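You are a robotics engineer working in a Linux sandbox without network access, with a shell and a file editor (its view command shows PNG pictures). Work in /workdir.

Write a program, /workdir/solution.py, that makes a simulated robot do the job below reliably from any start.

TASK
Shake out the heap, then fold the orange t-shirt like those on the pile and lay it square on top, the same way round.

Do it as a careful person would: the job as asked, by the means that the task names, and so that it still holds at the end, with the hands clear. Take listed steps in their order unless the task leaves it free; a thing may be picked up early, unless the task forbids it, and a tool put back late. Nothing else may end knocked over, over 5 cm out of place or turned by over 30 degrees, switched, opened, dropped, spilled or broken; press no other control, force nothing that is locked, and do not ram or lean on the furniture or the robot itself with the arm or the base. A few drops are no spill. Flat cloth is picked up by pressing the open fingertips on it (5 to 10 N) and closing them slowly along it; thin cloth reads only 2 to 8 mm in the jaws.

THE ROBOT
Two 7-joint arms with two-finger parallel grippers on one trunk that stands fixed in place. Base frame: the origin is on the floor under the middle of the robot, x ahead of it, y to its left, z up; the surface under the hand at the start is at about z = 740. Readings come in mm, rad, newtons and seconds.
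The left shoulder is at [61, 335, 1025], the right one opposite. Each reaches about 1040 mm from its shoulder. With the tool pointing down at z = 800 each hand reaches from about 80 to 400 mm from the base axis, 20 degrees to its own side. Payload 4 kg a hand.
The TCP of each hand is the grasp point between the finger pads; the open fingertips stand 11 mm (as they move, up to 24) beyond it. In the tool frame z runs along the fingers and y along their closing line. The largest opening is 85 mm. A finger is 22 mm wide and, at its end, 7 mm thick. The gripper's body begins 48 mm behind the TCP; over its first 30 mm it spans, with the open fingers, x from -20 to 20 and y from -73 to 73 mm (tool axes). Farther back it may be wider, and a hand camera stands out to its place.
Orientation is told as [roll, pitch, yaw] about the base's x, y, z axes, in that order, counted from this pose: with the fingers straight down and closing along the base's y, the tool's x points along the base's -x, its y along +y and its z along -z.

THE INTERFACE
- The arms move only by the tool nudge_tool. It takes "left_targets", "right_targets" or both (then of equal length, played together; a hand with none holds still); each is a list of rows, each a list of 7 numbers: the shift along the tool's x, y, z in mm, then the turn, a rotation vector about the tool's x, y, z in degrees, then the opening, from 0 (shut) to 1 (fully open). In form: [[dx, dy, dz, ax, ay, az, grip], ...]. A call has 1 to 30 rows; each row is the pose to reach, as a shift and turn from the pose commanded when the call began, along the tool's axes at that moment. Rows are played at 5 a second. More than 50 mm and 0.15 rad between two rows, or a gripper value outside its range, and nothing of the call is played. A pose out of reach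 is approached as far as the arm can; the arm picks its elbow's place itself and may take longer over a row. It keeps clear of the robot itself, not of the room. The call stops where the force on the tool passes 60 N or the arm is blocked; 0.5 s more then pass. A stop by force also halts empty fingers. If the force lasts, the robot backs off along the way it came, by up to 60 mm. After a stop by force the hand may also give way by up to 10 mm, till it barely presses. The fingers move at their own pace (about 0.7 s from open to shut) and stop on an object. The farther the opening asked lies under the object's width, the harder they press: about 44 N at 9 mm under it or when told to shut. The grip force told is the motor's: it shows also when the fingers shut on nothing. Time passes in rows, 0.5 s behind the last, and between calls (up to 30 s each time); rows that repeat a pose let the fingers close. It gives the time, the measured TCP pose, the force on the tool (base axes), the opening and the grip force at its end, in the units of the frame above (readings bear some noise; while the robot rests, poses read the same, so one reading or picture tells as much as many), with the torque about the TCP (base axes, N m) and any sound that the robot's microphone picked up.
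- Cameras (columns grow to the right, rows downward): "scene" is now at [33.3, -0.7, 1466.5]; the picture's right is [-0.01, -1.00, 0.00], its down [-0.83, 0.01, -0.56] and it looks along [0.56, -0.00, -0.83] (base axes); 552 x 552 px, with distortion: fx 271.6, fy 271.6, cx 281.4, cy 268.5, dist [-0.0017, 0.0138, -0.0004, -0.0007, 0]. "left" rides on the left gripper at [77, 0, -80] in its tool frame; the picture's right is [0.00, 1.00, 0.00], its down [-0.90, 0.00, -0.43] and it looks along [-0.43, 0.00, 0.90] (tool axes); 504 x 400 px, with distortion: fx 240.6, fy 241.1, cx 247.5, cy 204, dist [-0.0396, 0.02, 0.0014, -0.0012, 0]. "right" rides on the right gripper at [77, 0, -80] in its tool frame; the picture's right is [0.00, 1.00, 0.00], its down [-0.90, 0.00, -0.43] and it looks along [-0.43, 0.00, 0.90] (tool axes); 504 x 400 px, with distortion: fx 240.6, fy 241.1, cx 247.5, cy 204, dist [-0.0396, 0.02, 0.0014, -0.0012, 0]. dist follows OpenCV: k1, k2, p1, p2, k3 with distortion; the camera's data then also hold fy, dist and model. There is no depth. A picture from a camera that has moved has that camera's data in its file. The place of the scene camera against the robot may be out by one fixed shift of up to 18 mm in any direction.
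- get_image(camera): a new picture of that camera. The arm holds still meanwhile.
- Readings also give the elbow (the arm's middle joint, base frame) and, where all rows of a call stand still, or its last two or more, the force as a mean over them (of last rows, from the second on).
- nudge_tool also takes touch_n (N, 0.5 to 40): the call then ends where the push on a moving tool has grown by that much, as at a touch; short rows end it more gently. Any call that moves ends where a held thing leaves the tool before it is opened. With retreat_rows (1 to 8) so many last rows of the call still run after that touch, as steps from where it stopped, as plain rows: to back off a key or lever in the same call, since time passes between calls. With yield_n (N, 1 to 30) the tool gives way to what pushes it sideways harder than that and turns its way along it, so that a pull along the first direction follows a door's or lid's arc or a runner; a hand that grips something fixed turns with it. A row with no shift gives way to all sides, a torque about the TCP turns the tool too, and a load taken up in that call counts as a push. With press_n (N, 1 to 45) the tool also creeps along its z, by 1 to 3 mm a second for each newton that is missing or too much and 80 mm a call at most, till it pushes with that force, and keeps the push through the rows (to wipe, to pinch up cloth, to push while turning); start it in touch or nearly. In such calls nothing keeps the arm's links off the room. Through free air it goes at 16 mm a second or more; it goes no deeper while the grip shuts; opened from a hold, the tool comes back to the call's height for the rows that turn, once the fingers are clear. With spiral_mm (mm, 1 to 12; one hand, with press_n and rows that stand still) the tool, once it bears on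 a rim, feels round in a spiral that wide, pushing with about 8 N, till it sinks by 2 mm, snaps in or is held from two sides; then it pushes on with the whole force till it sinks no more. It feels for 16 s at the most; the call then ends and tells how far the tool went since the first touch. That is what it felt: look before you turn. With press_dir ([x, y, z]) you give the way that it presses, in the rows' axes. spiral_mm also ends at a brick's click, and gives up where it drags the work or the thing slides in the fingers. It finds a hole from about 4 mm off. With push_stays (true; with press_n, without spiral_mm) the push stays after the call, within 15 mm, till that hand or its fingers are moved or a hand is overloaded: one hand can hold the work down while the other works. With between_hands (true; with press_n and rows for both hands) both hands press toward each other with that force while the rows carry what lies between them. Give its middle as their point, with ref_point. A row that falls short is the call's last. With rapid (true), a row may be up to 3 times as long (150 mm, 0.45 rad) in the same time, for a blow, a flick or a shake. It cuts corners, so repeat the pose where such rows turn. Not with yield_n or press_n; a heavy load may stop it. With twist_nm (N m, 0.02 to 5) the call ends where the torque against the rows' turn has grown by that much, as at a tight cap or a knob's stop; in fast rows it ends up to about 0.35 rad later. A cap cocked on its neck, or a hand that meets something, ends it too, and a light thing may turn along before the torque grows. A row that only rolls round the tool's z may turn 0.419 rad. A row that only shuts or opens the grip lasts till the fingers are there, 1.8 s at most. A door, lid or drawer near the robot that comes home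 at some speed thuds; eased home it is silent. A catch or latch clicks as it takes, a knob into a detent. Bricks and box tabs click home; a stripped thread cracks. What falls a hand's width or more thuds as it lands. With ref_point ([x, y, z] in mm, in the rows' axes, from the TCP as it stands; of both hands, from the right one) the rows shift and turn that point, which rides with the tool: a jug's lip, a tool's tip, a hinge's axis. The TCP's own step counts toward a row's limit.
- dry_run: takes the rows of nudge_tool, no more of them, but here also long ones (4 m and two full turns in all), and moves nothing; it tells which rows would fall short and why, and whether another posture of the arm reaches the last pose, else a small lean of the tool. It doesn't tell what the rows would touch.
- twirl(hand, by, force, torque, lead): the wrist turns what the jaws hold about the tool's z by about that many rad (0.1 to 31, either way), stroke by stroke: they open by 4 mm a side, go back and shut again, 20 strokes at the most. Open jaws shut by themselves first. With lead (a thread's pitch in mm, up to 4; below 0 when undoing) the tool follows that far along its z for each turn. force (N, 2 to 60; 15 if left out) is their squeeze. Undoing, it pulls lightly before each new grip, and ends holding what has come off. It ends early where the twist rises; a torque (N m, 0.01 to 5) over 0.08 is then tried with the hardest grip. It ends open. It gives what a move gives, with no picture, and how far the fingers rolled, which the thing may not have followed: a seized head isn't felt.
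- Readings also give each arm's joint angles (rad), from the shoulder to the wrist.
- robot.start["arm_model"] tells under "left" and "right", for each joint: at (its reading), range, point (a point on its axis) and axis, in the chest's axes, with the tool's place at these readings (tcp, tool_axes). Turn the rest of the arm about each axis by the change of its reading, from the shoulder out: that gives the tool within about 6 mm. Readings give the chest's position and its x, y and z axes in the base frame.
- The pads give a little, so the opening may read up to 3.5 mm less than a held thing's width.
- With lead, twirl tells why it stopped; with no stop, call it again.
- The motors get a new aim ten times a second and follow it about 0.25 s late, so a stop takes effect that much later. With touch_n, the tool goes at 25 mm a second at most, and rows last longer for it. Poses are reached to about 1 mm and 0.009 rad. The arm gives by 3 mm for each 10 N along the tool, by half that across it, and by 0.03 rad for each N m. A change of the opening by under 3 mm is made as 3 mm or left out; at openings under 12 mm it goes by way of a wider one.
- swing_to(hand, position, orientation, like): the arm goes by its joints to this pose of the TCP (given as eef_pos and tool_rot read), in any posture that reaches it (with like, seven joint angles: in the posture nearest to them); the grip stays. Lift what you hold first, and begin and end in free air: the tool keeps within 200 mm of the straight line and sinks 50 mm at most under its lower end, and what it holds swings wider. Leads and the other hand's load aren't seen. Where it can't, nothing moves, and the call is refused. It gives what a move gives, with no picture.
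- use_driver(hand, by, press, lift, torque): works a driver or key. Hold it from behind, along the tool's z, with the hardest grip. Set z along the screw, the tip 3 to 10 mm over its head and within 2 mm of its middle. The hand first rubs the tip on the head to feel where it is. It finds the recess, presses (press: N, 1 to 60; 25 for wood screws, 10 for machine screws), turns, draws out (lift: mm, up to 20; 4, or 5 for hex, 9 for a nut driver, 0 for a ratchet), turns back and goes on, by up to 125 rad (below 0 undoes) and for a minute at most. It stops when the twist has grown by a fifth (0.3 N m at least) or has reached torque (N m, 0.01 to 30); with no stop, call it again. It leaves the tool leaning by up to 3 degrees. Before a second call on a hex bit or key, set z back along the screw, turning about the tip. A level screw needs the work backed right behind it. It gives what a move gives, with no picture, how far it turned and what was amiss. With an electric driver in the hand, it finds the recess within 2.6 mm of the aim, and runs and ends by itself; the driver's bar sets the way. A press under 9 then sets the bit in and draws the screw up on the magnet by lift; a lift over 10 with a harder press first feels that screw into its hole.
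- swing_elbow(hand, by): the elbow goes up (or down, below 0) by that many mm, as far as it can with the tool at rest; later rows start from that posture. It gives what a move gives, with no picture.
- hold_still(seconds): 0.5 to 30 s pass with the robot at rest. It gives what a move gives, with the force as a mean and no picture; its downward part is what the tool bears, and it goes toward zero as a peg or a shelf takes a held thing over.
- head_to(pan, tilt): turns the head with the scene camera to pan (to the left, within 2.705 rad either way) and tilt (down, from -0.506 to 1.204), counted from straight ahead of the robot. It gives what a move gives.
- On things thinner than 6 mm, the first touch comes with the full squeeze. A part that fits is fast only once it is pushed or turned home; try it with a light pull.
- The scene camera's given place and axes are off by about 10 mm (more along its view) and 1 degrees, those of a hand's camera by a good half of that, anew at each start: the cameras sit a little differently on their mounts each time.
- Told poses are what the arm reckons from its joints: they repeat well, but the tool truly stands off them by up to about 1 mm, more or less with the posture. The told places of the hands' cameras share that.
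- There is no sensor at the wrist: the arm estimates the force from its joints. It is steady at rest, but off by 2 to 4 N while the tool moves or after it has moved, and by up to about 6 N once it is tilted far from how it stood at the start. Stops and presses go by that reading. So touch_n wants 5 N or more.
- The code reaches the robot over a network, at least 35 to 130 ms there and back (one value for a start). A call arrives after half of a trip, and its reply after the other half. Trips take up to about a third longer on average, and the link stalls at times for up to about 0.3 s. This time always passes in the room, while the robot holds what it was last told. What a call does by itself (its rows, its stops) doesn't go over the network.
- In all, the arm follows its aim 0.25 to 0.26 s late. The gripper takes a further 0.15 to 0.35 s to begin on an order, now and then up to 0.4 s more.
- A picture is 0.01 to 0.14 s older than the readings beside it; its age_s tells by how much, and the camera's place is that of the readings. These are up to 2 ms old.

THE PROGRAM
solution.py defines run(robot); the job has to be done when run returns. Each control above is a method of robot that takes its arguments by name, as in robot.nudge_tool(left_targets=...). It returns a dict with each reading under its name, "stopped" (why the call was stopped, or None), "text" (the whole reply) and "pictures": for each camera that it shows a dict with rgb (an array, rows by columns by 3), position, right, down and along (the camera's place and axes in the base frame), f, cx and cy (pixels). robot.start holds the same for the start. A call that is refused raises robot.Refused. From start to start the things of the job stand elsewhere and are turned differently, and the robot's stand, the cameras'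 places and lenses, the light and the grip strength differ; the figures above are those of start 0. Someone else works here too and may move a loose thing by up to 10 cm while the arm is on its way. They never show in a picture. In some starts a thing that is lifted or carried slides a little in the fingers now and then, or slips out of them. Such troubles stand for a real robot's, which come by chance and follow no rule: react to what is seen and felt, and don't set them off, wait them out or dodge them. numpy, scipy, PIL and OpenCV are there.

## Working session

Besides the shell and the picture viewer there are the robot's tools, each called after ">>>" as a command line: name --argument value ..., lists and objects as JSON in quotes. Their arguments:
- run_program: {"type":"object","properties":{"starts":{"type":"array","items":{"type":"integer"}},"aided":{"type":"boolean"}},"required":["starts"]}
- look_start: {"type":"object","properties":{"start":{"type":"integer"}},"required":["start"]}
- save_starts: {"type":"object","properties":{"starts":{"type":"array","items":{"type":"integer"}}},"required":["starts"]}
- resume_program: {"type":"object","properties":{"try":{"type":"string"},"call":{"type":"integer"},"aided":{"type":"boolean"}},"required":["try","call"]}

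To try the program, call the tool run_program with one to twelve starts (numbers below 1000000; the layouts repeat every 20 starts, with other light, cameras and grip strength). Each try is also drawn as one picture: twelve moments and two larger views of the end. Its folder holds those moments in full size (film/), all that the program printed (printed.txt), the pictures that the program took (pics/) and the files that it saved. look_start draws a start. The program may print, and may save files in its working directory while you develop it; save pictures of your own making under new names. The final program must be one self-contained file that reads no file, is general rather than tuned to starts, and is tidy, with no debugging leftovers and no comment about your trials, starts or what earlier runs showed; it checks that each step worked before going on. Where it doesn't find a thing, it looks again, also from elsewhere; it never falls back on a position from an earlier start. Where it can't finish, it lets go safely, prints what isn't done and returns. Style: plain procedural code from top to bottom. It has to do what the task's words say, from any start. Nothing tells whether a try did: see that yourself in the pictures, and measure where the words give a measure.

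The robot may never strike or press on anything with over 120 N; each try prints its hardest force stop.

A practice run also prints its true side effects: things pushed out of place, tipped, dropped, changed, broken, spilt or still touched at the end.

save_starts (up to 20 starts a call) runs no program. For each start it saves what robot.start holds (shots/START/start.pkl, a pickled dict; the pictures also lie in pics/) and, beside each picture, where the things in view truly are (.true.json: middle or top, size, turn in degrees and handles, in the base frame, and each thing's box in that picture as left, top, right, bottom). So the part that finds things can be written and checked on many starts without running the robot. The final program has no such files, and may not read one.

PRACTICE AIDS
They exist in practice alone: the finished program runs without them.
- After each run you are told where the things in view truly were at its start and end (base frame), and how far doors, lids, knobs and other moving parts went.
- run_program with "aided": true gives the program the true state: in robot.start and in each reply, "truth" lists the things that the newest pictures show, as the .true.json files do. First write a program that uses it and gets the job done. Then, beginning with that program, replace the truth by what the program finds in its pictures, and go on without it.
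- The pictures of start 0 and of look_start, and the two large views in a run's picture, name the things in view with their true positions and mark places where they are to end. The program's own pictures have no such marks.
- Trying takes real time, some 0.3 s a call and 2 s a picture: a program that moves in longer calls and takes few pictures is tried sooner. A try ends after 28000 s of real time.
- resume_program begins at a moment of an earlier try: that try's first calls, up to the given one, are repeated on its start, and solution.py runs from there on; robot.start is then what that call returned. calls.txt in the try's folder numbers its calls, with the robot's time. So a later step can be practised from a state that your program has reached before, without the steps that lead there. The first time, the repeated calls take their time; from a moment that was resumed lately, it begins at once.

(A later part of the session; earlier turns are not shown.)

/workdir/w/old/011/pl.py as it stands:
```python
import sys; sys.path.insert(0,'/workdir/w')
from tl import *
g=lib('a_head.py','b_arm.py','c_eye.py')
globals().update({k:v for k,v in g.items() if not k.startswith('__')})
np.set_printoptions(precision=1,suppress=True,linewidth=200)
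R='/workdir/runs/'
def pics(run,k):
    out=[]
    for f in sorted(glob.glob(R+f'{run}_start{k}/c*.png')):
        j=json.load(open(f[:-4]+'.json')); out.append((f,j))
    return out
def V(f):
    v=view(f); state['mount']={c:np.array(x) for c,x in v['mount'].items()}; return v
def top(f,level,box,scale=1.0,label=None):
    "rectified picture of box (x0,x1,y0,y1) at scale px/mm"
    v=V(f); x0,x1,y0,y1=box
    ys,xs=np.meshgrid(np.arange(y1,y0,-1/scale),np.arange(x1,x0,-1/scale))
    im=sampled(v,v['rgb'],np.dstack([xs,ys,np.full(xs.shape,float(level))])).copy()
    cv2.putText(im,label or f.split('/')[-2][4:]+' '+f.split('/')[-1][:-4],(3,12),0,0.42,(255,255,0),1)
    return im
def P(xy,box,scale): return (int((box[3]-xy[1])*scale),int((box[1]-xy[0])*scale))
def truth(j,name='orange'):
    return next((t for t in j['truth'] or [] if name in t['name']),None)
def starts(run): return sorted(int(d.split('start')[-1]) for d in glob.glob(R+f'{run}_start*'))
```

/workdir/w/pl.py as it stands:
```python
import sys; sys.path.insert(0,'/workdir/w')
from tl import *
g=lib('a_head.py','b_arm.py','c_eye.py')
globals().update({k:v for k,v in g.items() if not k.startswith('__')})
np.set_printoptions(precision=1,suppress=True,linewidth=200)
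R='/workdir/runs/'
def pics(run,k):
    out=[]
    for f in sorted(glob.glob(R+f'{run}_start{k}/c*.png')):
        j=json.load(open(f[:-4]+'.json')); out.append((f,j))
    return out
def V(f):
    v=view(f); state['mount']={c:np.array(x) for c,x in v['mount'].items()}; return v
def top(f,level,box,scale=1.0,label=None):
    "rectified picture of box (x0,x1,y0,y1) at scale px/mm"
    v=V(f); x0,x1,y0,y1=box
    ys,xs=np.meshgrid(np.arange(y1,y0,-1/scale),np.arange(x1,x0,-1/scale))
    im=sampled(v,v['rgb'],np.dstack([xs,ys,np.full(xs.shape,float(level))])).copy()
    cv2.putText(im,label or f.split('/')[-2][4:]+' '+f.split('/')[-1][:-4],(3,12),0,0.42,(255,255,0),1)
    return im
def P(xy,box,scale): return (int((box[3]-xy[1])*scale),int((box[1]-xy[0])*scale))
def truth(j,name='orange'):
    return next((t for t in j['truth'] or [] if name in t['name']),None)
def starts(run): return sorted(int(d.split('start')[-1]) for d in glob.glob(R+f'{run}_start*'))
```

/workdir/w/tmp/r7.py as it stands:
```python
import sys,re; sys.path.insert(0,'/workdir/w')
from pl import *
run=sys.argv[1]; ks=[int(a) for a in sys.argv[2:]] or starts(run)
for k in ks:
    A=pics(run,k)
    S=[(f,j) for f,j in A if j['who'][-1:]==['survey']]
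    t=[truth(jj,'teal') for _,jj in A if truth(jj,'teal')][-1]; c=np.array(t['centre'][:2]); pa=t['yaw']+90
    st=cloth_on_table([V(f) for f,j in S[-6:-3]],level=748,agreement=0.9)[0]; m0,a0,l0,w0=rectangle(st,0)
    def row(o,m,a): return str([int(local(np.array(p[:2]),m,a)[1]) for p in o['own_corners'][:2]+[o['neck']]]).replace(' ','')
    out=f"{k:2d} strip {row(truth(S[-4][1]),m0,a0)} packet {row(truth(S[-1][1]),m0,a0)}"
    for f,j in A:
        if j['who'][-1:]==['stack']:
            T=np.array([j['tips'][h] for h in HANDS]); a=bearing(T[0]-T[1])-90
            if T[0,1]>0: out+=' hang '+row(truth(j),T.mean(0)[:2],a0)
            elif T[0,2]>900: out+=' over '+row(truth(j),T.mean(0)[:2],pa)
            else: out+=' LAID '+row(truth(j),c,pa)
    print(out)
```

>>> run_program --starts '[20,28,29,33,34,36,38,39,23,26,30,37]' --aided true

```text
start 20: the program ran to its end; ended at 276 s after 155 calls; force stops 0; side effects: none; picture: runs/012_start20/film.png
truly, at the start (base frame, mm): orange t-shirt middle [454.0, -54.0, 784.0], its own corners (two of the hem, then the upper outer ends) [[547.0, -47.0, 743.0], [443.0, -73.0, 742.0], [534.0, 71.0, 752.0], [522.0, -114.0, 741.0]], the middle of its top edge [344.0, -23.0, 744.0], 12% lying open; folded teal t-shirt middle [468.0, -407.0, 769.0], turned -81.0 degrees; folded black t-shirt middle [482.0, -391.0, 749.0], turned -84.0 degrees
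truly, at the end (base frame, mm): orange t-shirt middle [451.0, -418.0, 791.0], its own corners (two of the hem, then the upper outer ends) [[607.0, -318.0, 787.0], [607.0, -538.0, 745.0], [494.0, -449.0, 786.0], [536.0, -358.0, 786.0]], the middle of its top edge [614.0, -390.0, 781.0], 29% lying open; folded teal t-shirt middle [468.0, -407.0, 769.0], turned -81.0 degrees; folded black t-shirt middle [482.0, -391.0, 749.0], turned -84.0 degrees
variant 1 [442.5, 125.6, 1072.4] {'left': (170, 24, 28, 35), 'right': (170, 38, 50, 35)} {'left': -58, 'right': -18} {'left': -58, 'right': -8} 36
overhang [-6.4  3.4 10.7 38.9] fill 0.84 printed True
Not done: it does not match the edges of the pile

start 28: the program ran to its end; ended at 267 s after 139 calls; force stops 0; side effects: none; picture: runs/012_start28/film.png
truly, at the start (base frame, mm): orange t-shirt middle [454.0, -54.0, 784.0], its own corners (two of the hem, then the upper outer ends) [[547.0, -47.0, 743.0], [443.0, -73.0, 742.0], [534.0, 71.0, 752.0], [522.0, -114.0, 741.0]], the middle of its top edge [344.0, -23.0, 744.0], 12% lying open
truly, at the end (base frame, mm): orange t-shirt middle [498.0, -478.0, 795.0], its own corners (two of the hem, then the upper outer ends) [[638.0, -431.0, 786.0], [603.0, -595.0, 798.0], [553.0, -531.0, 791.0], [589.0, -466.0, 791.0]], the middle of its top edge [680.0, -476.0, 781.0], 28% lying open; folded teal t-shirt middle [506.0, -469.0, 769.0], turned -94.0 degrees; folded black t-shirt middle [523.0, -471.0, 749.0], turned -96.0 degrees
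variant 3 [450.6, 91.8, 1089.5] {'left': (170, 24, 28, 35), 'right': (170, 38, 50, 35)} {'left': -58, 'right': -18} {'left': -58, 'right': -8} 36
overhang [11.  -3.   2.7 21.8] fill 0.89 printed True
The shirt is folded and lies on the pile.

start 29: the program ran to its end; ended at 274 s after 148 calls; force stops 0; side effects: none; picture: runs/012_start29/film.png
truly, at the start (base frame, mm): orange t-shirt middle [454.0, -54.0, 784.0], its own corners (two of the hem, then the upper outer ends) [[547.0, -47.0, 743.0], [443.0, -73.0, 742.0], [534.0, 71.0, 752.0], [522.0, -114.0, 741.0]], the middle of its top edge [344.0, -23.0, 744.0], 12% lying open; screen spray middle [290.0, 456.0, 795.0], turned -90.0 degrees; putty pot middle [375.0, 483.0, 769.0], turned -90.0 degrees
truly, at the end (base frame, mm): orange t-shirt middle [491.0, -544.0, 792.0], its own corners (two of the hem, then the upper outer ends) [[640.0, -484.0, 786.0], [645.0, -627.0, 785.0], [556.0, -610.0, 798.0], [573.0, -503.0, 785.0]], the middle of its top edge [669.0, -551.0, 781.0], 27% lying open; folded teal t-shirt middle [496.0, -541.0, 769.0], turned -89.0 degrees; folded black t-shirt middle [513.0, -536.0, 749.0], turned -92.0 degrees
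variant 14 [433.9, 152.3, 1067.8] {'left': (170, 24, 28, 35), 'right': (170, 38, 50, 35)} {'left': -58, 'right': -18} {'left': -58, 'right': -8} 36
overhang [10.  -3.7  1.8 12.5] fill 0.91 printed True
The shirt is folded and lies on the pile.

start 33: the program ran to its end; ended at 259 s after 145 calls; force stops 0; side effects: none; picture: runs/012_start33/film.png
truly, at the start (base frame, mm): orange t-shirt middle [437.0, -9.0, 784.0], its own corners (two of the hem, then the upper outer ends) [[343.0, -17.0, 743.0], [447.0, 9.0, 742.0], [356.0, -134.0, 752.0], [368.0, 50.0, 741.0]], the middle of its top edge [546.0, -41.0, 744.0], 12% lying open; folded teal t-shirt middle [447.0, -470.0, 769.0], turned -80.0 degrees; folded black t-shirt middle [461.0, -455.0, 749.0], turned -83.0 degrees; screen spray middle [290.0, 456.0, 795.0], turned -90.0 degrees; putty pot middle [375.0, 483.0, 769.0], turned -90.0 degrees
truly, at the end (base frame, mm): orange t-shirt middle [437.0, -476.0, 795.0], its own corners (two of the hem, then the upper outer ends) [[528.0, -344.0, 802.0], [556.0, -534.0, 796.0], [530.0, -545.0, 803.0], [493.0, -366.0, 812.0]], the middle of its top edge [616.0, -449.0, 781.0], 28% lying open; folded teal t-shirt middle [447.0, -470.0, 769.0], turned -80.0 degrees; folded black t-shirt middle [461.0, -455.0, 749.0], turned -83.0 degrees
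variant 2 [436.2, 145.2, 1049.4] {'left': (170, 24, 28, 35), 'right': (170, 38, 50, 35)} {'left': -58, 'right': -18} {'left': -58, 'right': -8} 36
overhang [ 6.6  1.3  3.  16.6] fill 0.90 printed True
The shirt is folded and lies on the pile.

start 34: the program ran to its end; ended at 258 s after 142 calls; force stops 0; side effects: none; picture: runs/012_start34/film.png
truly, at the start (base frame, mm): orange t-shirt middle [437.0, -9.0, 784.0], its own corners (two of the hem, then the upper outer ends) [[343.0, -17.0, 743.0], [447.0, 9.0, 742.0], [356.0, -134.0, 752.0], [368.0, 50.0, 741.0]], the middle of its top edge [546.0, -41.0, 744.0], 12% lying open; folded teal t-shirt middle [470.0, -463.0, 769.0], turned -102.0 degrees; folded black t-shirt middle [485.0, -459.0, 749.0], turned -105.0 degrees; screen spray middle [290.0, 456.0, 795.0], turned -90.0 degrees; putty pot middle [375.0, 483.0, 769.0], turned -90.0 degrees
truly, at the end (base frame, mm): orange t-shirt middle [468.0, -461.0, 795.0], its own corners (two of the hem, then the upper outer ends) [[619.0, -448.0, 789.0], [604.0, -528.0, 798.0], [507.0, -552.0, 799.0], [555.0, -419.0, 803.0]], the middle of its top edge [614.0, -499.0, 785.0], 25% lying open; folded teal t-shirt middle [470.0, -463.0, 769.0], turned -102.0 degrees; folded black t-shirt middle [485.0, -459.0, 749.0], turned -105.0 degrees
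variant 13 [419.0, 190.0, 1082.7] {'left': (170, 38, 50, 35), 'right': (170, 24, 28, 35)} {'left': -48, 'right': -18} {'left': -58, 'right': -3} 52
overhang [ -3.9 -11.8   1.1   0.4] fill 0.92 printed True
The shirt is folded and lies on the pile.

start 36: the program ran to its end; ended at 330 s after 167 calls; force stops 0; side effects: games tee is still touched; picture: runs/012_start36/film.png
truly, at the start (base frame, mm): orange t-shirt middle [437.0, -9.0, 784.0], its own corners (two of the hem, then the upper outer ends) [[343.0, -17.0, 743.0], [447.0, 9.0, 742.0], [356.0, -135.0, 752.0], [368.0, 50.0, 741.0]], the middle of its top edge [546.0, -41.0, 744.0], 12% lying open; folded teal t-shirt middle [504.0, -395.0, 769.0], turned -101.0 degrees; folded black t-shirt middle [519.0, -392.0, 749.0], turned -104.0 degrees; putty pot middle [375.0, 483.0, 769.0], turned -90.0 degrees; screen spray middle [290.0, 456.0, 795.0], turned -90.0 degrees; green cloth middle [705.0, 453.0, 758.0], its own corners [[766.0, 549.0, 743.0], [683.0, 481.0, 741.0], [622.0, 348.0, 741.0], [777.0, 475.0, 741.0]], 22% lying open; cleaning caddy middle [383.0, 528.0, 752.0], turned -90.0 degrees; lens fluid bottle middle [380.0, 553.0, 774.0], turned -90.0 degrees
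truly, at the end (base frame, mm): orange t-shirt middle [555.0, 31.0, 749.0], its own corners (two of the hem, then the upper outer ends) [[902.0, 43.0, 748.0], [918.0, -78.0, 744.0], [374.0, -56.0, 768.0], [394.0, 112.0, 761.0]], the middle of its top edge [251.0, 60.0, 742.0], 48% lying open; mailer leaflet middle [862.0, -463.0, 873.0], turned -90.0 degrees
variant 8 [499.9, 213.1, 1022.5] {'left': (170, 38, 28, 35), 'right': (170, 24, 50, 35)} {'left': -48, 'right': -18} {'left': -58, 'right': -3} 36
TIME CAP

start 38: the program ran to its end; ended at 261 s after 145 calls; force stops 0; side effects: none; picture: runs/012_start38/film.png
truly, at the start (base frame, mm): orange t-shirt middle [437.0, -9.0, 784.0], its own corners (two of the hem, then the upper outer ends) [[343.0, -17.0, 743.0], [447.0, 9.0, 742.0], [356.0, -135.0, 752.0], [368.0, 50.0, 741.0]], the middle of its top edge [546.0, -41.0, 744.0], 12% lying open; folded teal t-shirt middle [496.0, -471.0, 769.0], turned -106.0 degrees; folded black t-shirt middle [510.0, -464.0, 749.0], turned -108.0 degrees
truly, at the end (base frame, mm): orange t-shirt middle [494.0, -473.0, 794.0], its own corners (two of the hem, then the upper outer ends) [[643.0, -440.0, 783.0], [605.0, -567.0, 790.0], [550.0, -535.0, 807.0], [593.0, -428.0, 803.0]], the middle of its top edge [654.0, -531.0, 781.0], 27% lying open; folded teal t-shirt middle [496.0, -471.0, 769.0], turned -106.0 degrees; folded black t-shirt middle [510.0, -464.0, 749.0], turned -108.0 degrees
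variant 1 [440.5, 131.8, 1108.3] {'left': (170, 24, 28, 35), 'right': (170, 38, 50, 35)} {'left': -58, 'right': -18} {'left': -58, 'right': -8} 36
overhang [  8.6 -11.1   0.2  11.5] fill 0.90 printed True
The shirt is folded and lies on the pile.

start 39: the program ran to its end; ended at 265 s after 145 calls; force stops 0; side effects: none; picture: runs/012_start39/film.png
truly, at the start (base frame, mm): orange t-shirt middle [454.0, -54.0, 784.0], its own corners (two of the hem, then the upper outer ends) [[547.0, -47.0, 743.0], [443.0, -73.0, 742.0], [534.0, 71.0, 752.0], [522.0, -114.0, 741.0]], the middle of its top edge [344.0, -23.0, 744.0], 12% lying open; folded teal t-shirt middle [484.0, -431.0, 769.0], turned -71.0 degrees; folded black t-shirt middle [495.0, -424.0, 749.0], turned -74.0 degrees; screen spray middle [290.0, 456.0, 795.0], turned -90.0 degrees; putty pot middle [375.0, 483.0, 769.0], turned -90.0 degrees
truly, at the end (base frame, mm): orange t-shirt middle [474.0, -430.0, 791.0], its own corners (two of the hem, then the upper outer ends) [[562.0, -301.0, 794.0], [635.0, -518.0, 813.0], [589.0, -498.0, 789.0], [536.0, -306.0, 799.0]], the middle of its top edge [663.0, -373.0, 778.0], 31% lying open; folded teal t-shirt middle [484.0, -431.0, 769.0], turned -71.0 degrees; folded black t-shirt middle [495.0, -424.0, 749.0], turned -74.0 degrees
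variant 12 [438.0, 139.9, 1048.4] {'left': (170, 24, 28, 35), 'right': (170, 38, 50, 35)} {'left': -58, 'right': -18} {'left': -58, 'right': -8} 36
overhang [12.6  1.9 17.  19.3] fill 0.88 printed True
Not done: it does not match the edges of the pile

start 23: the program ran to its end; ended at 275 s after 144 calls; force stops 0; side effects: none; picture: runs/012_start23/film.png
truly, at the start (base frame, mm): orange t-shirt middle [454.0, -54.0, 784.0], its own corners (two of the hem, then the upper outer ends) [[547.0, -47.0, 743.0], [443.0, -73.0, 742.0], [534.0, 71.0, 752.0], [522.0, -114.0, 741.0]], the middle of its top edge [344.0, -23.0, 744.0], 12% lying open; folded teal t-shirt middle [493.0, -452.0, 769.0], turned -80.0 degrees; folded black t-shirt middle [507.0, -436.0, 749.0], turned -83.0 degrees
truly, at the end (base frame, mm): orange t-shirt middle [479.0, -455.0, 794.0], its own corners (two of the hem, then the upper outer ends) [[580.0, -364.0, 787.0], [600.0, -497.0, 796.0], [549.0, -478.0, 799.0], [553.0, -392.0, 785.0]], the middle of its top edge [669.0, -431.0, 781.0], 28% lying open; folded teal t-shirt middle [493.0, -452.0, 769.0], turned -80.0 degrees; folded black t-shirt middle [507.0, -436.0, 749.0], turned -83.0 degrees
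variant 18 [428.6, 164.8, 1108.5] {'left': (170, 24, 50, 35), 'right': (170, 38, 28, 35)} {'left': -58, 'right': -18} {'left': -58, 'right': -8} 52
overhang [12.5  2.3 12.9  0.7] fill 0.90 printed True
The shirt is folded and lies on the pile.

start 26: the program ran to its end; ended at 268 s after 145 calls; force stops 0; side effects: none; picture: runs/012_start26/film.png
truly, at the start (base frame, mm): orange t-shirt middle [454.0, -54.0, 784.0], its own corners (two of the hem, then the upper outer ends) [[547.0, -47.0, 743.0], [443.0, -73.0, 742.0], [534.0, 71.0, 752.0], [522.0, -114.0, 741.0]], the middle of its top edge [344.0, -23.0, 744.0], 12% lying open; folded teal t-shirt middle [483.0, -487.0, 769.0], turned -78.0 degrees; folded black t-shirt middle [496.0, -473.0, 749.0], turned -81.0 degrees
truly, at the end (base frame, mm): orange t-shirt middle [479.0, -498.0, 794.0], its own corners (two of the hem, then the upper outer ends) [[582.0, -418.0, 799.0], [597.0, -531.0, 786.0], [566.0, -588.0, 802.0], [570.0, -425.0, 797.0]], the middle of its top edge [658.0, -474.0, 781.0], 27% lying open; folded teal t-shirt middle [483.0, -487.0, 769.0], turned -78.0 degrees; folded black t-shirt middle [496.0, -473.0, 749.0], turned -81.0 degrees
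variant 5 [446.0, 111.2, 1088.4] {'left': (170, 24, 28, 35), 'right': (170, 38, 50, 35)} {'left': -58, 'right': -18} {'left': -58, 'right': -8} 36
overhang [ 9.3  2.4 -0.9 17.8] fill 0.87 printed True
The shirt is folded and lies on the pile.

start 30: the program ran to its end; ended at 260 s after 143 calls; force stops 0; side effects: none; picture: runs/012_start30/film.png
truly, at the start (base frame, mm): orange t-shirt middle [454.0, -54.0, 784.0], its own corners (two of the hem, then the upper outer ends) [[547.0, -47.0, 743.0], [443.0, -73.0, 742.0], [534.0, 71.0, 752.0], [522.0, -114.0, 741.0]], the middle of its top edge [344.0, -23.0, 744.0], 12% lying open; folded teal t-shirt middle [481.0, -508.0, 769.0], turned -89.0 degrees; folded black t-shirt middle [498.0, -503.0, 749.0], turned -91.0 degrees
truly, at the end (base frame, mm): orange t-shirt middle [472.0, -515.0, 791.0], its own corners (two of the hem, then the upper outer ends) [[574.0, -415.0, 795.0], [587.0, -614.0, 792.0], [544.0, -607.0, 790.0], [584.0, -453.0, 780.0]], the middle of its top edge [667.0, -518.0, 779.0], 31% lying open; folded teal t-shirt middle [481.0, -508.0, 769.0], turned -89.0 degrees; folded black t-shirt middle [498.0, -503.0, 749.0], turned -91.0 degrees
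variant 3 [450.3, 92.6, 1059.2] {'left': (170, 24, 28, 35), 'right': (170, 38, 50, 35)} {'left': -58, 'right': -18} {'left': -58, 'right': -8} 36
overhang [14.5  8.5 20.3 15.4] fill 0.87 printed True
Not done: it does not match the edges of the pile

start 37: the program ran to its end; ended at 266 s after 144 calls; force stops 0; side effects: none; picture: runs/012_start37/film.png
truly, at the start (base frame, mm): orange t-shirt middle [454.0, -54.0, 784.0], its own corners (two of the hem, then the upper outer ends) [[547.0, -47.0, 743.0], [443.0, -73.0, 742.0], [534.0, 71.0, 752.0], [522.0, -114.0, 741.0]], the middle of its top edge [344.0, -23.0, 744.0], 12% lying open; folded teal t-shirt middle [415.0, -542.0, 769.0], turned -86.0 degrees; folded black t-shirt middle [430.0, -533.0, 749.0], turned -89.0 degrees
truly, at the end (base frame, mm): orange t-shirt middle [408.0, -546.0, 792.0], its own corners (two of the hem, then the upper outer ends) [[543.0, -451.0, 782.0], [539.0, -665.0, 782.0], [486.0, -623.0, 789.0], [480.0, -473.0, 789.0]], the middle of its top edge [593.0, -535.0, 781.0], 30% lying open; folded teal t-shirt middle [415.0, -542.0, 769.0], turned -86.0 degrees; folded black t-shirt middle [430.0, -533.0, 749.0], turned -89.0 degrees
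variant 5 [445.7, 112.1, 1035.2] {'left': (170, 24, 28, 35), 'right': (170, 38, 50, 35)} {'left': -58, 'right': -18} {'left': -58, 'right': -8} 36
overhang [11.5 -2.8  8.7 27.4] fill 0.91 printed True
Not done: it does not match the edges of the pile
```

```bash
cd /workdir/w; python tmp/r1.py 012; python tmp/r7.py 012 20 23 26 28 29 30 33 34 37 38 39; grep -hE "TROUBLE|DEV laid" ../runs/012_start*/log.txt; cat ../runs/012_start36/printed.txt
```

```text
20 corners [[-157, 132], [-177, -141], [122, -159], [132, 142]] neck [146.9  -6. ] top 819.0
23 corners [[-175, 120], [-173, -127], [175, -118], [165, 124]] neck [177.   -9.9] top 822.0
26 corners [[-154, 117], [-173, -127], [155, -155], [162, 120]] neck [173.9 -23.7] top 819.0
28 corners [[-164, -137], [155, -143], [161, 137], [-158, 122]] neck [174.1   5.2] top 821.0
29 corners [[-159, 122], [-169, -122], [151, -147], [162, 130]] neck [172.8 -13. ] top 812.0
30 corners [[-184, 111], [-168, -137], [172, -135], [164, 132]] neck [185.8 -13.2] top 815.0
33 corners [[-169, 112], [-173, -128], [157, -144], [148, 136]] neck [170.1  -8.7] top 825.0
34 corners [[-154, -125], [156, -116], [153, 125], [-157, 120]] neck [148.3  -5.3] top 827.0
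37 corners [[-160, 128], [-170, -132], [161, -140], [165, 129]] neck [178.1  -5.4] top 816.0
38 corners [[-160, -128], [154, -142], [157, 128], [-162, 119]] neck [168.4 -14.1] top 819.0
39 corners [[-173, 134], [-165, -133], [163, -130], [165, 138]] neck [188.1  -3.4] top 815.0
20 strip [26,-131,4] packet [-6,-83,7] hang [81,-133,10] over [79,-153,5] LAID [65,-151,-6]
23 strip [18,-44,-5] packet [31,-40,-5] hang [89,-37,0] over [66,-58,-3] LAID [71,-62,-9]
26 strip [36,-28,-4] packet [45,-20,-12] hang [69,-40,-7] over [57,-59,-14] LAID [46,-65,-22]
28 strip [44,-9,8] packet [35,-25,7] hang [75,-82,23] over [59,-96,17] LAID [47,-118,5]
29 strip [33,4,-2] packet [40,-9,0] hang [76,-39,5] over [54,-60,3] LAID [53,-88,-15]
30 strip [44,-38,-2] packet [41,-48,0] hang [111,-81,1] over [91,-107,-4] LAID [92,-107,-13]
33 strip [78,-38,-5] packet [82,-57,-4] hang [123,-44,9] over [119,-63,4] LAID [110,-81,-8]
34 strip [39,-25,6] packet [10,-29,3] hang [102,-1,11] over [50,-11,13] LAID [45,-34,-5]
37 strip [38,-37,0] packet [34,-32,0] hang [102,-94,8] over [85,-104,7] LAID [81,-131,-5]
38 strip [41,-18,-4] packet [43,-39,-4] hang [103,-33,3] over [85,-49,8] LAID [70,-62,-14]
39 strip [33,-24,6] packet [47,-32,3] hang [95,-100,9] over [95,-115,1] LAID [97,-131,-2]
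  DEV laid skew 0 edge [154. 155. 153. 148. 149. 154.] width 274 short -20
  DEV laid skew 0 edge [152. 149. 137. 128. 130. 134.] width 270 short -3
  DEV laid skew 0 edge [133. 133. 130. 127. 127. 125.] width 267 short 2
  DEV laid skew 0 edge [134. 135. 136. 134. 136. 137.] width 274 short -1
  DEV laid skew 0 edge [132. 128. 128. 128. 128. 130.] width 262 short 0
  DEV laid skew 0 edge [163. 158. 148. 132. 131. 135.] width 272 short -9
  DEV laid skew 0 edge [128. 126. 124. 124. 127. 131.] width 274 short 7
  DEV laid skew 0 edge [130. 129. 128. 128. 127. 126.] width 263 short 1
  DEV laid skew 0 edge [143. 142. 141. 134. 133. 134.] width 274 short -4
  DEV laid skew 0 edge [129. 129. 129. 129. 130. 132.] width 270 short 3
  DEV laid skew 0 edge [171. 167. 166. 160. 147. 153.] width 270 short -30
variant 8 [499.9, 213.1, 1022.5] {'left': (170, 38, 28, 35), 'right': (170, 24, 50, 35)} {'left': -48, 'right': -18} {'left': -58, 'right': -3} 36
TIME CAP
```

View /workdir/w/tmp/o.png

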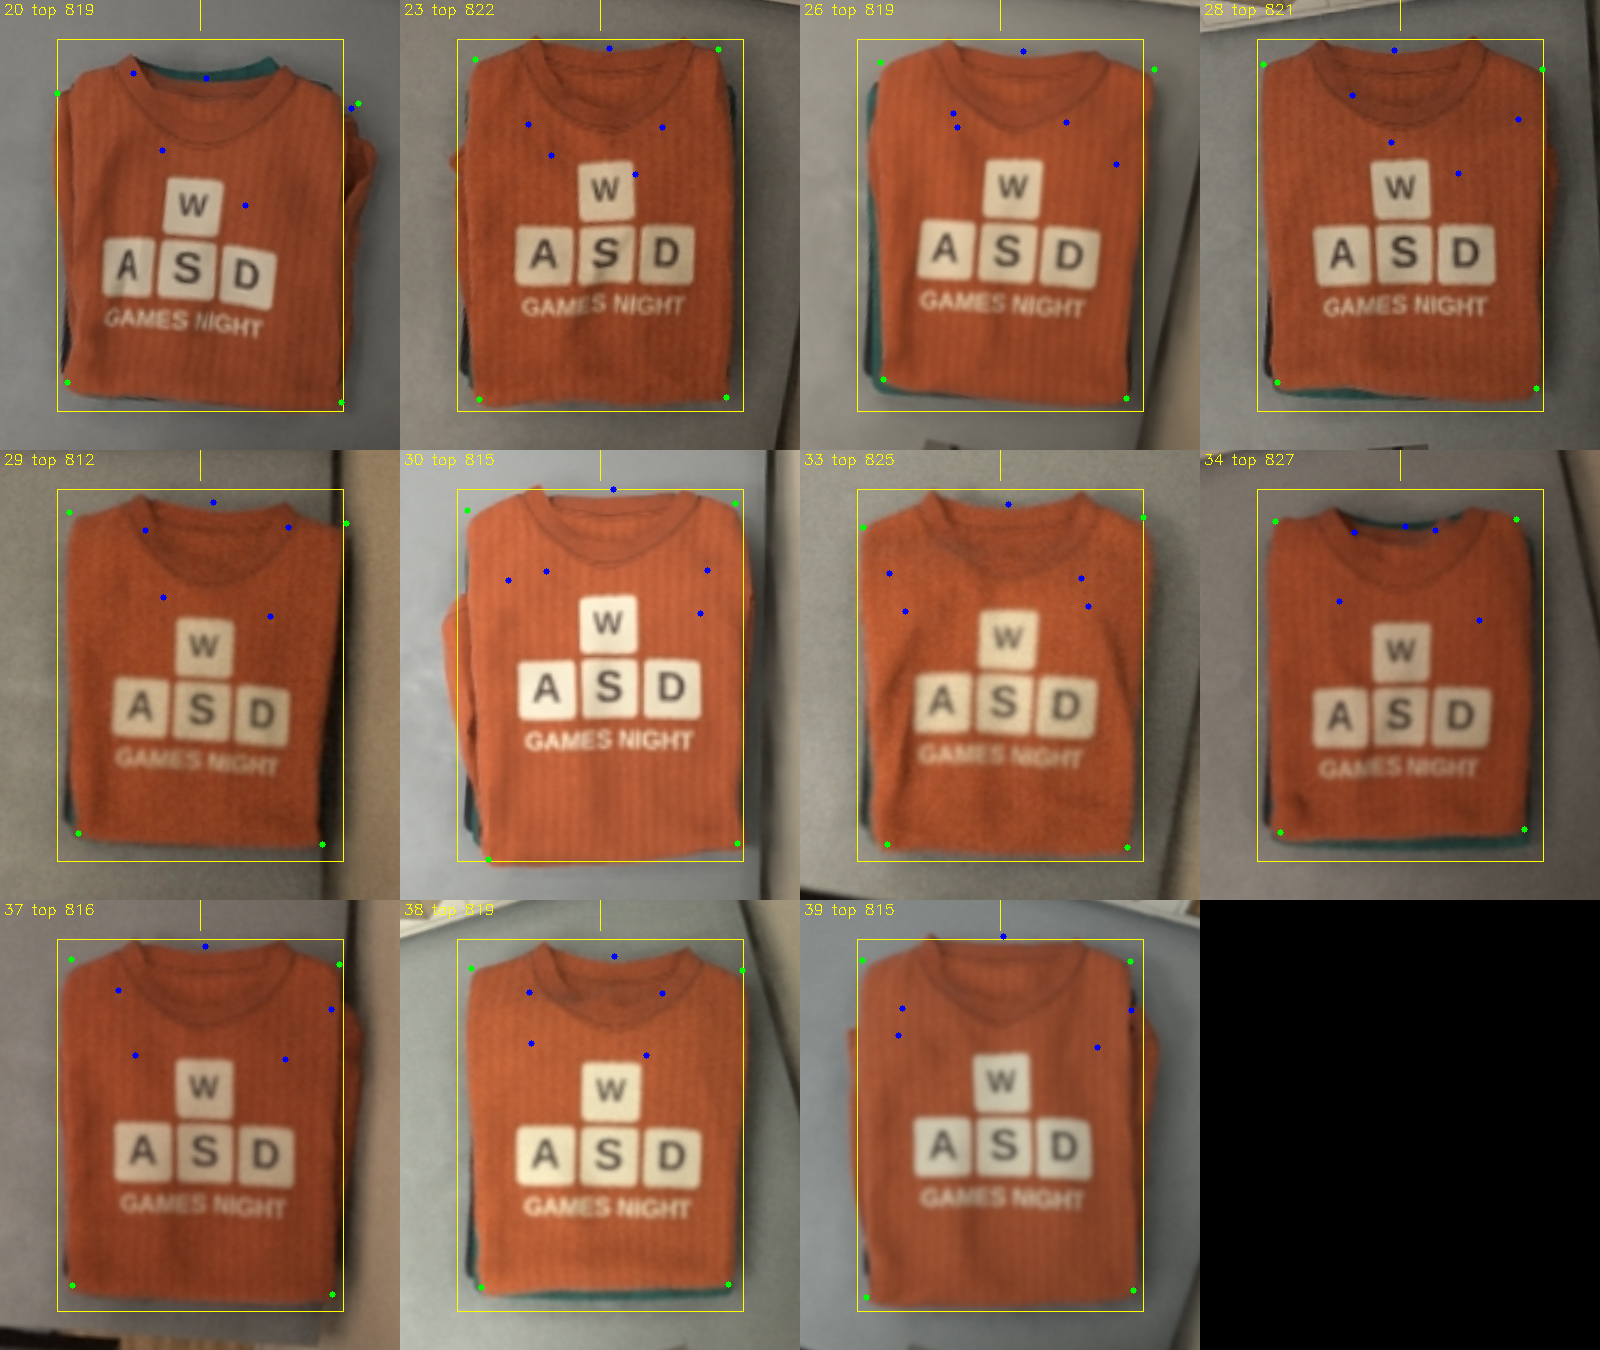

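```bash
cd /workdir/w; grep -E "^  [<>T]|While" ../runs/012_start36/log.txt | grep -v "> pinch\|cloth_on_table" | cut -c1-200 | head -70; cat tmp/r4.py; python tmp/r4.py 012 20 34 30 39
```

```text
  < calibrate = <106 pts [ 192.8 -498.1  738.7]..[632.4 629.  793.9]>
  < rectangle = ([ 497.4 -392.5], -12.2, 354.7, 273.5)
  > take_lowest(right)
  < hold_up = (<50465 pts [-378.  -60.]..[350. 402.]>, False) span 743
  > take_lowest(left)
  < hold_up = (<54303 pts [-418.  -60.]..[372. 418.]>, False) span 779
  > take_apex(left, 418.0, 164.0)
  < hold_up = (<64993 pts [-378.  -60.]..[356. 486.]>, False) span 705
  < find_hem = (-88, ([ 774. -130.], [ 332. -158.]))
  < lies_flat = False
  > take_hem((-88, ([ 774. -130.], [ 332. -158.])))
  < hold_up = (<75024 pts [-296.  -60.]..[298. 578.]>, True) span 438
  > take_lowest(right)
  < hold_up = (<62765 pts [-426.  -60.]..[390. 488.]>, True) span 770
  > take_apex(right, 488.0, -218.0)
  < hold_up = (<70307 pts [-366.  -60.]..[312. 560.]>, False) span 624
  < find_hem = (-96, ([ 778. -142.], [318. -86.]))
  < lies_flat = False
  > take_hem((-96, ([ 778. -142.], [318. -86.])))
  < hold_up = (<88435 pts [-290.  -54.]..[298. 674.]>, False) span 445
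  < find_hem = (-2, ([918. 264.], [ 904. -180.]))
  < lies_flat = True
  > fold_side(<78193 pts [ 214. -212.]..[914. 332.]>, 0, left)
  < fold_line = ([217.1 204.8], -2.5)
  < fold_side = ([217.1 204.8], -2.5)
  < tuck_sleeve = False
  > fold_side(<55704 pts [ 218. -212.]..[912. 208.]>, 0, right)
  < fold_line = ([184.5 -70.6], -4.0)
  < fold_side = ([184.5 -70.6], -4.0)
  < tuck_sleeve = False
  < rectangle = ([567.3  31.2], -5.6, 718.2, 263.9)
import sys; sys.path.insert(0,'/workdir/w')
from pl import *
run=sys.argv[1]; ks=[int(a) for a in sys.argv[2:]] or starts(run)
ims=[]
for k in ks:
    A=pics(run,k)
    S=[(f,j) for f,j in A if j['who']==['survey'] or j['who'][-1:]==['survey']]
    box=(190,930,-290,450)
    for i,c in ((-12,0),(-9,0),(-6,1),(-3,0)):
        f,j=S[i+c]
        im=top(f,748,box,0.54,f"{k} top {truth(j)['top_z']:.0f}")
        o=truth(j)
        for p in o['own_corners']+[o['neck']]: cv2.circle(im,P(p,box,0.54),2,(0,0,255),-1)
        ims.append(im)
save('/workdir/w/tmp/o.png',sheet(ims,4))
```

View /workdir/w/tmp/o.png

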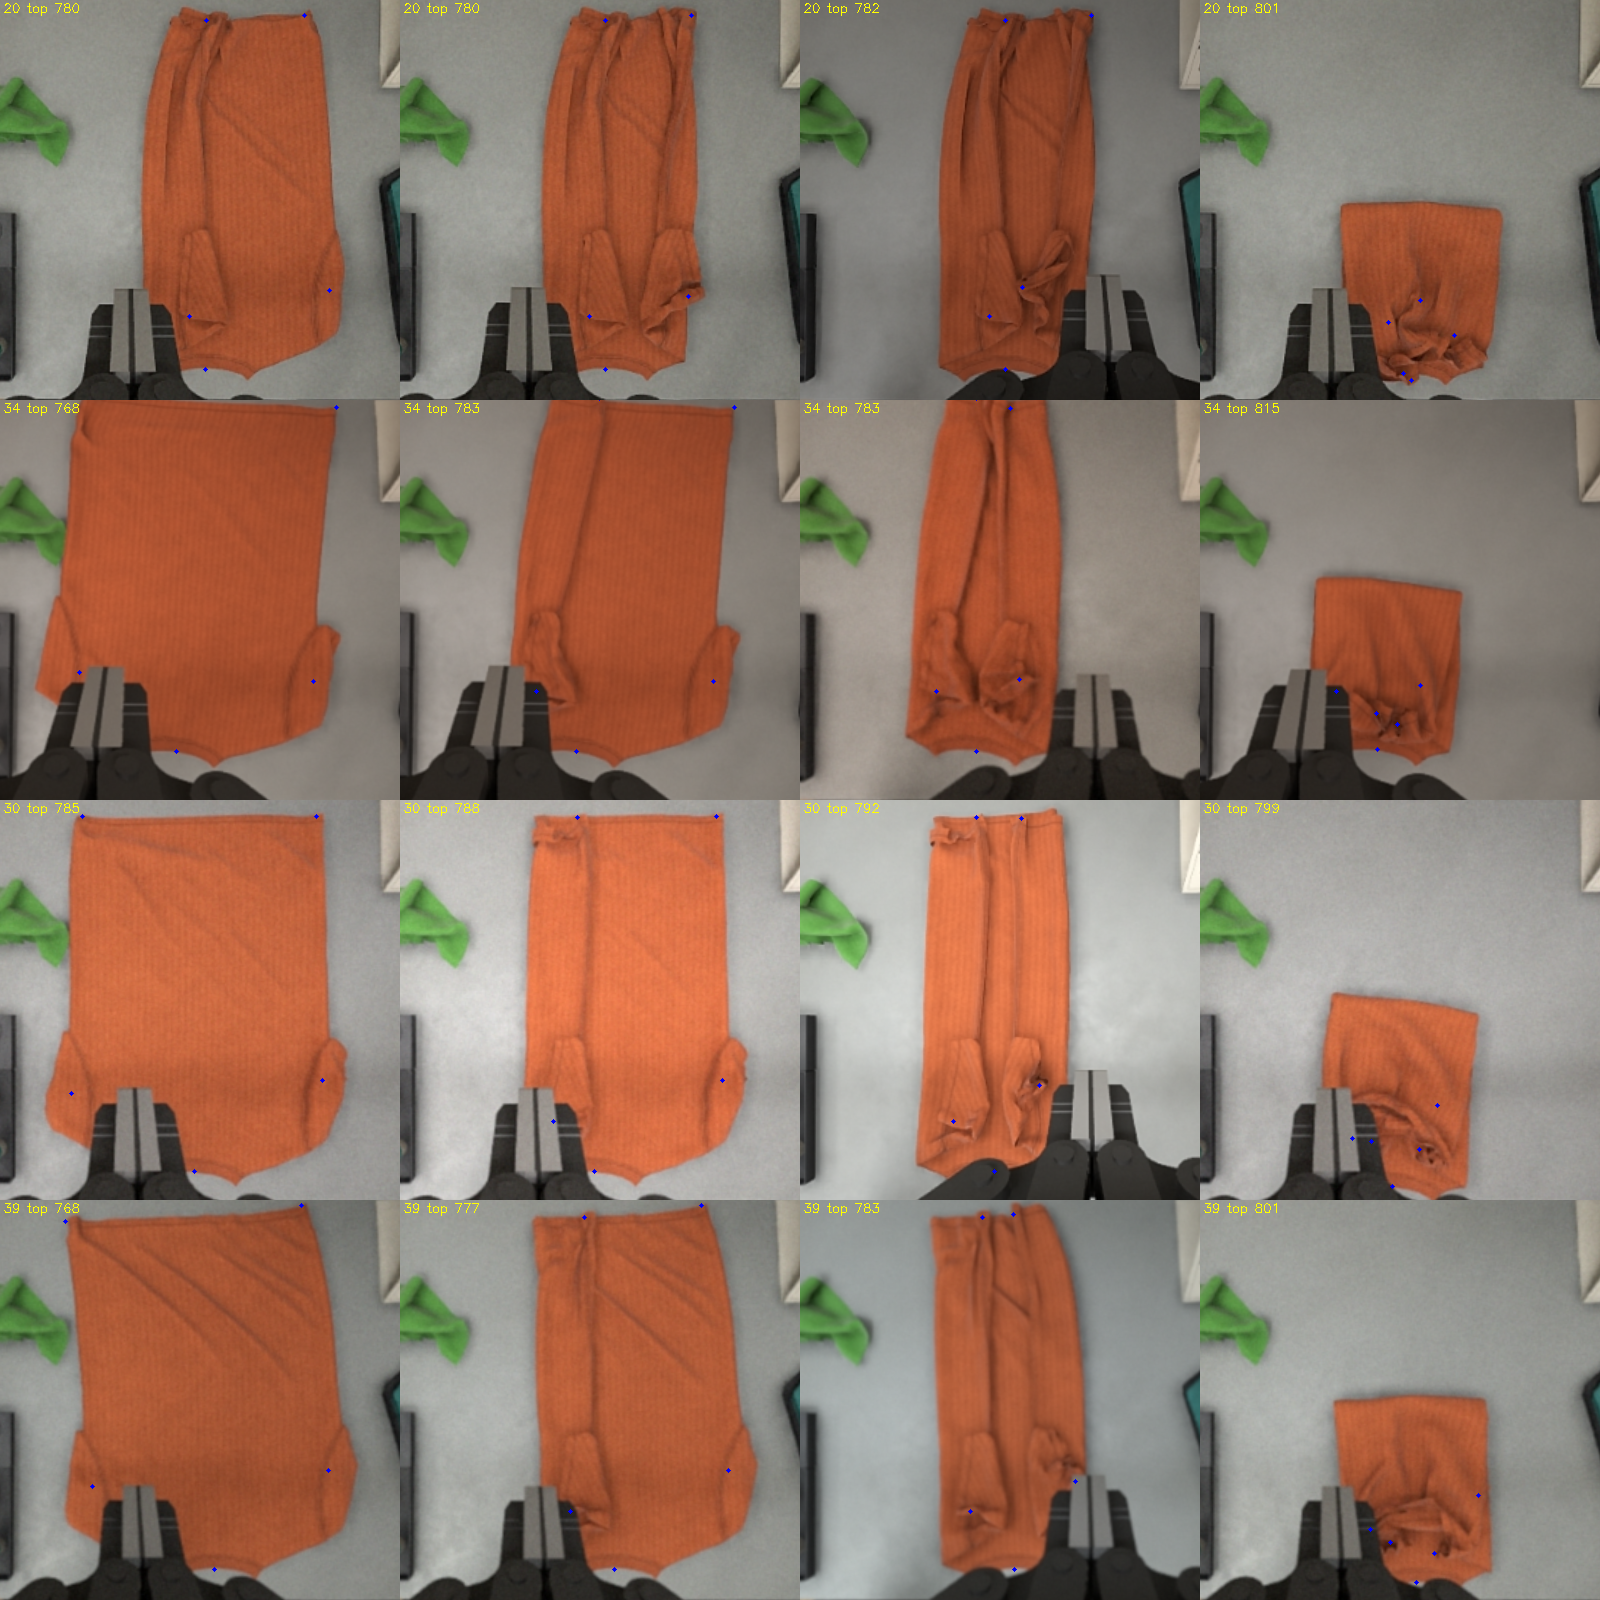

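```bash
cd /workdir/w; cat tmp/r3.py; python tmp/r3.py 012 23 26 28 29 30 33 34 37 38 39 20; for k in 20 34 30 38; do echo == $k; grep -E "DEV (held|spare|edge)|< rectangle|< take_crease|< fold_line" ../runs/012_start$k/log.txt | cut -c1-150; done
```

```text
import sys; sys.path.insert(0,'/workdir/w')
from pl import *
run=sys.argv[1]; ks=[int(a) for a in sys.argv[2:]] or starts(run)
ims=[]
for k in ks:
    A=pics(run,k)
    F=[f for f,j in A if j['who'][-1:]==['faults'] and 'left' in f]
    if not F: continue
    im=V(F[-1])['rgb'][20:260,52:452].copy(); cv2.putText(im,str(k),(3,14),0,0.5,(255,255,0),1)
    ims.append(im)
save('/workdir/w/tmp/o.png',sheet(ims,4))
print(json.dumps(A[-1][1]['truth'],indent=0)[:3000].replace('\n',' '))
[ { "name": "orange t-shirt", "centre": [ 451.0, -418.0, 791.0 ], "corners": [ [ 292.0, -301.0, 803.0 ], [ 315.0, -574.0, 799.0 ], [ 613.0, -545.0, 755.0 ], [ 576.0, -246.0, 783.0 ] ], "top_z": 819.0, "own_corners": [ [ 607.0, -318.0, 787.0 ], [ 607.0, -538.0, 745.0 ], [ 494.0, -449.0, 786.0 ], [ 536.0, -358.0, 786.0 ] ], "lies_open": 0.29, "neck": [ 614.0, -390.0, 781.0 ] }, { "name": "folded teal t-shirt", "centre": [ 468.0, -407.0, 769.0 ], "size": [ 286.0, 372.0, 20.0 ], "yaw": -81.0, "tilt": 0, "foot_top_z": [ 760.0, 779.0 ] }, { "name": "folded black t-shirt", "centre": [ 482.0, -391.0, 749.0 ], "size": [ 286.0, 372.0, 20.0 ], "yaw": -84.0, "tilt": 0, "foot_top_z": [ 736.0, 762.0 ] } ]
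== 20
  < rectangle = ([ 464.1 -406. ], 10.3, 353.6, 271.8)
  < fold_line = ([209.6 210.8], 0.1)
  DEV held edge [37.1 38.7 40.4]
  DEV spare {'right': np.float64(37.60056180622972), 'left': np.float64(41.069738723382706)}
  DEV held edge [23.1 22.7  8.4]
  DEV spare {'right': np.float64(22.907144457855416), 'left': np.float64(8.15643679203669)}
  DEV held edge [  1.1   2.7 -11.6]
  DEV spare {'right': np.float64(1.4965801873533318), 'left': np.float64(-11.004449987197548)}
  DEV edge left [ -2.9 -25.3 -37.6]
  < fold_line = ([197.1 -68.1], -0.5)
  DEV held edge [13.3 16.9  8.9]
  DEV spare {'left': np.float64(14.35542555652111), 'right': np.float64(10.206362079856964)}
  DEV held edge [ 2.8  4.9 -3.1]
  DEV spare {'left': np.float64(3.3739018667214116), 'right': np.float64(-2.446697343932642)}
  DEV edge right [-1.2  6.8  2.9]
  < rectangle = ([563.  54.], -2.0, 705.5, 260.2)
  DEV spare {'left': np.float64(17.27128401445539), 'right': np.float64(17.27128401445539)}
  DEV spare {'left': np.float64(0.0), 'right': np.float64(0.0)}
  < rectangle = ([377.2  59.6], -4.6, 355.2, 270.4)
  < rectangle = ([ 463.9 -408.2], 8.9, 355.4, 272.1)
  < rectangle = ([377.2  59.6], -4.6, 355.2, 270.4)
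  < take_crease = ({left: [130.7  85. ], right: [ 141.8 -109.2]}, -4.6, 355.2, 273.8)
== 34
  < rectangle = ([ 464.5 -461.8], -12.3, 347.5, 267.5)
  < fold_line = ([272.3 262.7], -6.4)
  DEV held edge [-5.9  8.   7.4]
  DEV spare {'right': np.float64(-1.723967373397472), 'left': np.float64(12.595849545036668)}
  DEV held edge [-5.9  5.3  0.3]
  DEV spare {'right': np.float64(-2.5624987007948654), 'left': np.float64(4.652846075281805)}
  DEV held edge [-5.9  4.2 -4.3]
  DEV spare {'right': np.float64(-2.90928942237833), 'left': np.float64(-0.2602373957485802)}
  DEV edge left [-5.   6.2 -0.6]
  < fold_line = ([228.3 -10. ], -2.5)
  DEV held edge [20.3 18.4 10.2]
  DEV spare {'left': np.float64(19.652767408348108), 'right': np.float64(9.292079239254518)}
  DEV held edge [13.  14.4  4.9]
  DEV spare {'left': np.float64(13.36556724590859), 'right': np.float64(5.371586027633882)}
  DEV held edge [ 2.2  6.4 -9.1]
  DEV spare {'left': np.float64(3.3913141073290354), 'right': np.float64(-7.6205795304119945)}
  DEV edge right [-0.4  3.  -9.1]
  < rectangle = ([600.6 101.3], -2.9, 687.7, 260.6)
  DEV spare {'left': np.float64(0.0), 'right': np.float64(0.0)}
  < rectangle = ([429.5 109.4], -2.8, 336.9, 266.4)
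  < rectangle = ([ 466.5 -462.5], -12.5, 350.1, 269.1)
  < rectangle = ([429.5 109.4], -2.8, 336.9, 266.4)
  < take_crease = ({left: [130.5  69.8], right: [123.7 -88.2]}, -2.8, 336.9, 263.5)
== 30
  < rectangle = ([ 476.1 -508.3], 1.5, 352.6, 274.2)
  < fold_line = ([221.9 228.1], -2.0)
  DEV held edge [4.6 1.2 1. ]
  DEV spare {'right': np.float64(3.5753636970932376), 'left': np.float64(-0.2909234512144723)}
  DEV edge left [ 4.1 -1.2 -2. ]
  < fold_line = ([209.5 -45.6], 0.4)
  DEV held edge [21.  15.   8.4]
  DEV spare {'left': np.float64(19.156112669690145), 'right': np.float64(5.9364876864283005)}
  DEV held edge [9.  9.2 4.3]
  DEV spare {'left': np.float64(9.023081724146923), 'right': np.float64(4.365080965408457)}
  DEV held edge [-0.9  1.  -7.4]
  DEV spare {'left': np.float64(-0.35520318749651514), 'right': np.float64(-6.699685080578028)}
  DEV edge right [-2.9  1.   0.3]
  < rectangle = ([566.9  85.9], -1.2, 690.6, 258.2)
  DEV spare {'left': np.float64(24.438699020252045), 'right': np.float64(24.438699020252045)}
  DEV spare {'left': np.float64(0.0), 'right': np.float64(0.0)}
  < rectangle = ([379.3  91.9], -2.7, 371.6, 274.4)
  < rectangle = ([ 476.  -509.6], 1.1, 353.6, 273.1)
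  < rectangle = ([379.3  91.9], -2.7, 371.6, 274.4)
  < take_crease = ({left: [149.4  95.2], right: [ 131.7 -108.2]}, -2.7, 371.6, 272.3)
== 38
  < rectangle = ([ 489.4 -469.3], -15.8, 347.4, 268.4)
  < fold_line = ([259.8 246.7], -4.3)
  DEV held edge [10.3  2.4 -0.3]
  DEV spare {'right': np.float64(7.844638480884758), 'left': np.float64(-2.88874888319868)}
  DEV held edge [ 8.3  2.4 -0.3]
  DEV spare {'right': np.float64(6.455300420050441), 'left': np.float64(-2.1908689856589056)}
  DEV held edge [ 4.1  0.4 -0.3]
  DEV spare {'right': np.float64(3.006505211123975), 'left': np.float64(-1.5057629807867325)}
  DEV edge left [ 4.9  1.6 -0.3]
  < fold_line = ([225.2 -18.9], -1.8)
  DEV held edge [ 13.4  10.6 -30. ]
  DEV spare {'left': np.float64(12.318737196767902), 'right': np.float64(-31.922469100544834)}
  DEV held edge [  8.4   7.1 -30. ]
  DEV spare {'left': np.float64(7.7765036160279575), 'right': np.float64(-31.186164463358647)}
  DEV held edge [  4.9   0.1 -30. ]
  DEV spare {'left': np.float64(3.252631509079027), 'right': np.float64(-32.57146072881395)}
  DEV edge right [ 2.4 -0.4 -0. ]
  < rectangle = ([594.8  95.8], -3.1, 686.4, 252.7)
  DEV spare {'left': np.float64(0.0), 'right': np.float64(0.0)}
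  < rectangle = ([426.4 103.9], -4.3, 342.2, 263.2)
  < rectangle = ([ 492.  -471.6], -16.0, 353.7, 272.9)
  < rectangle = ([426.4 103.9], -4.3, 342.2, 263.2)
  < take_crease = ({left: [132.6  87.5], right: [ 128.3 -104.8]}, -4.3, 342.2, 270.2)
```

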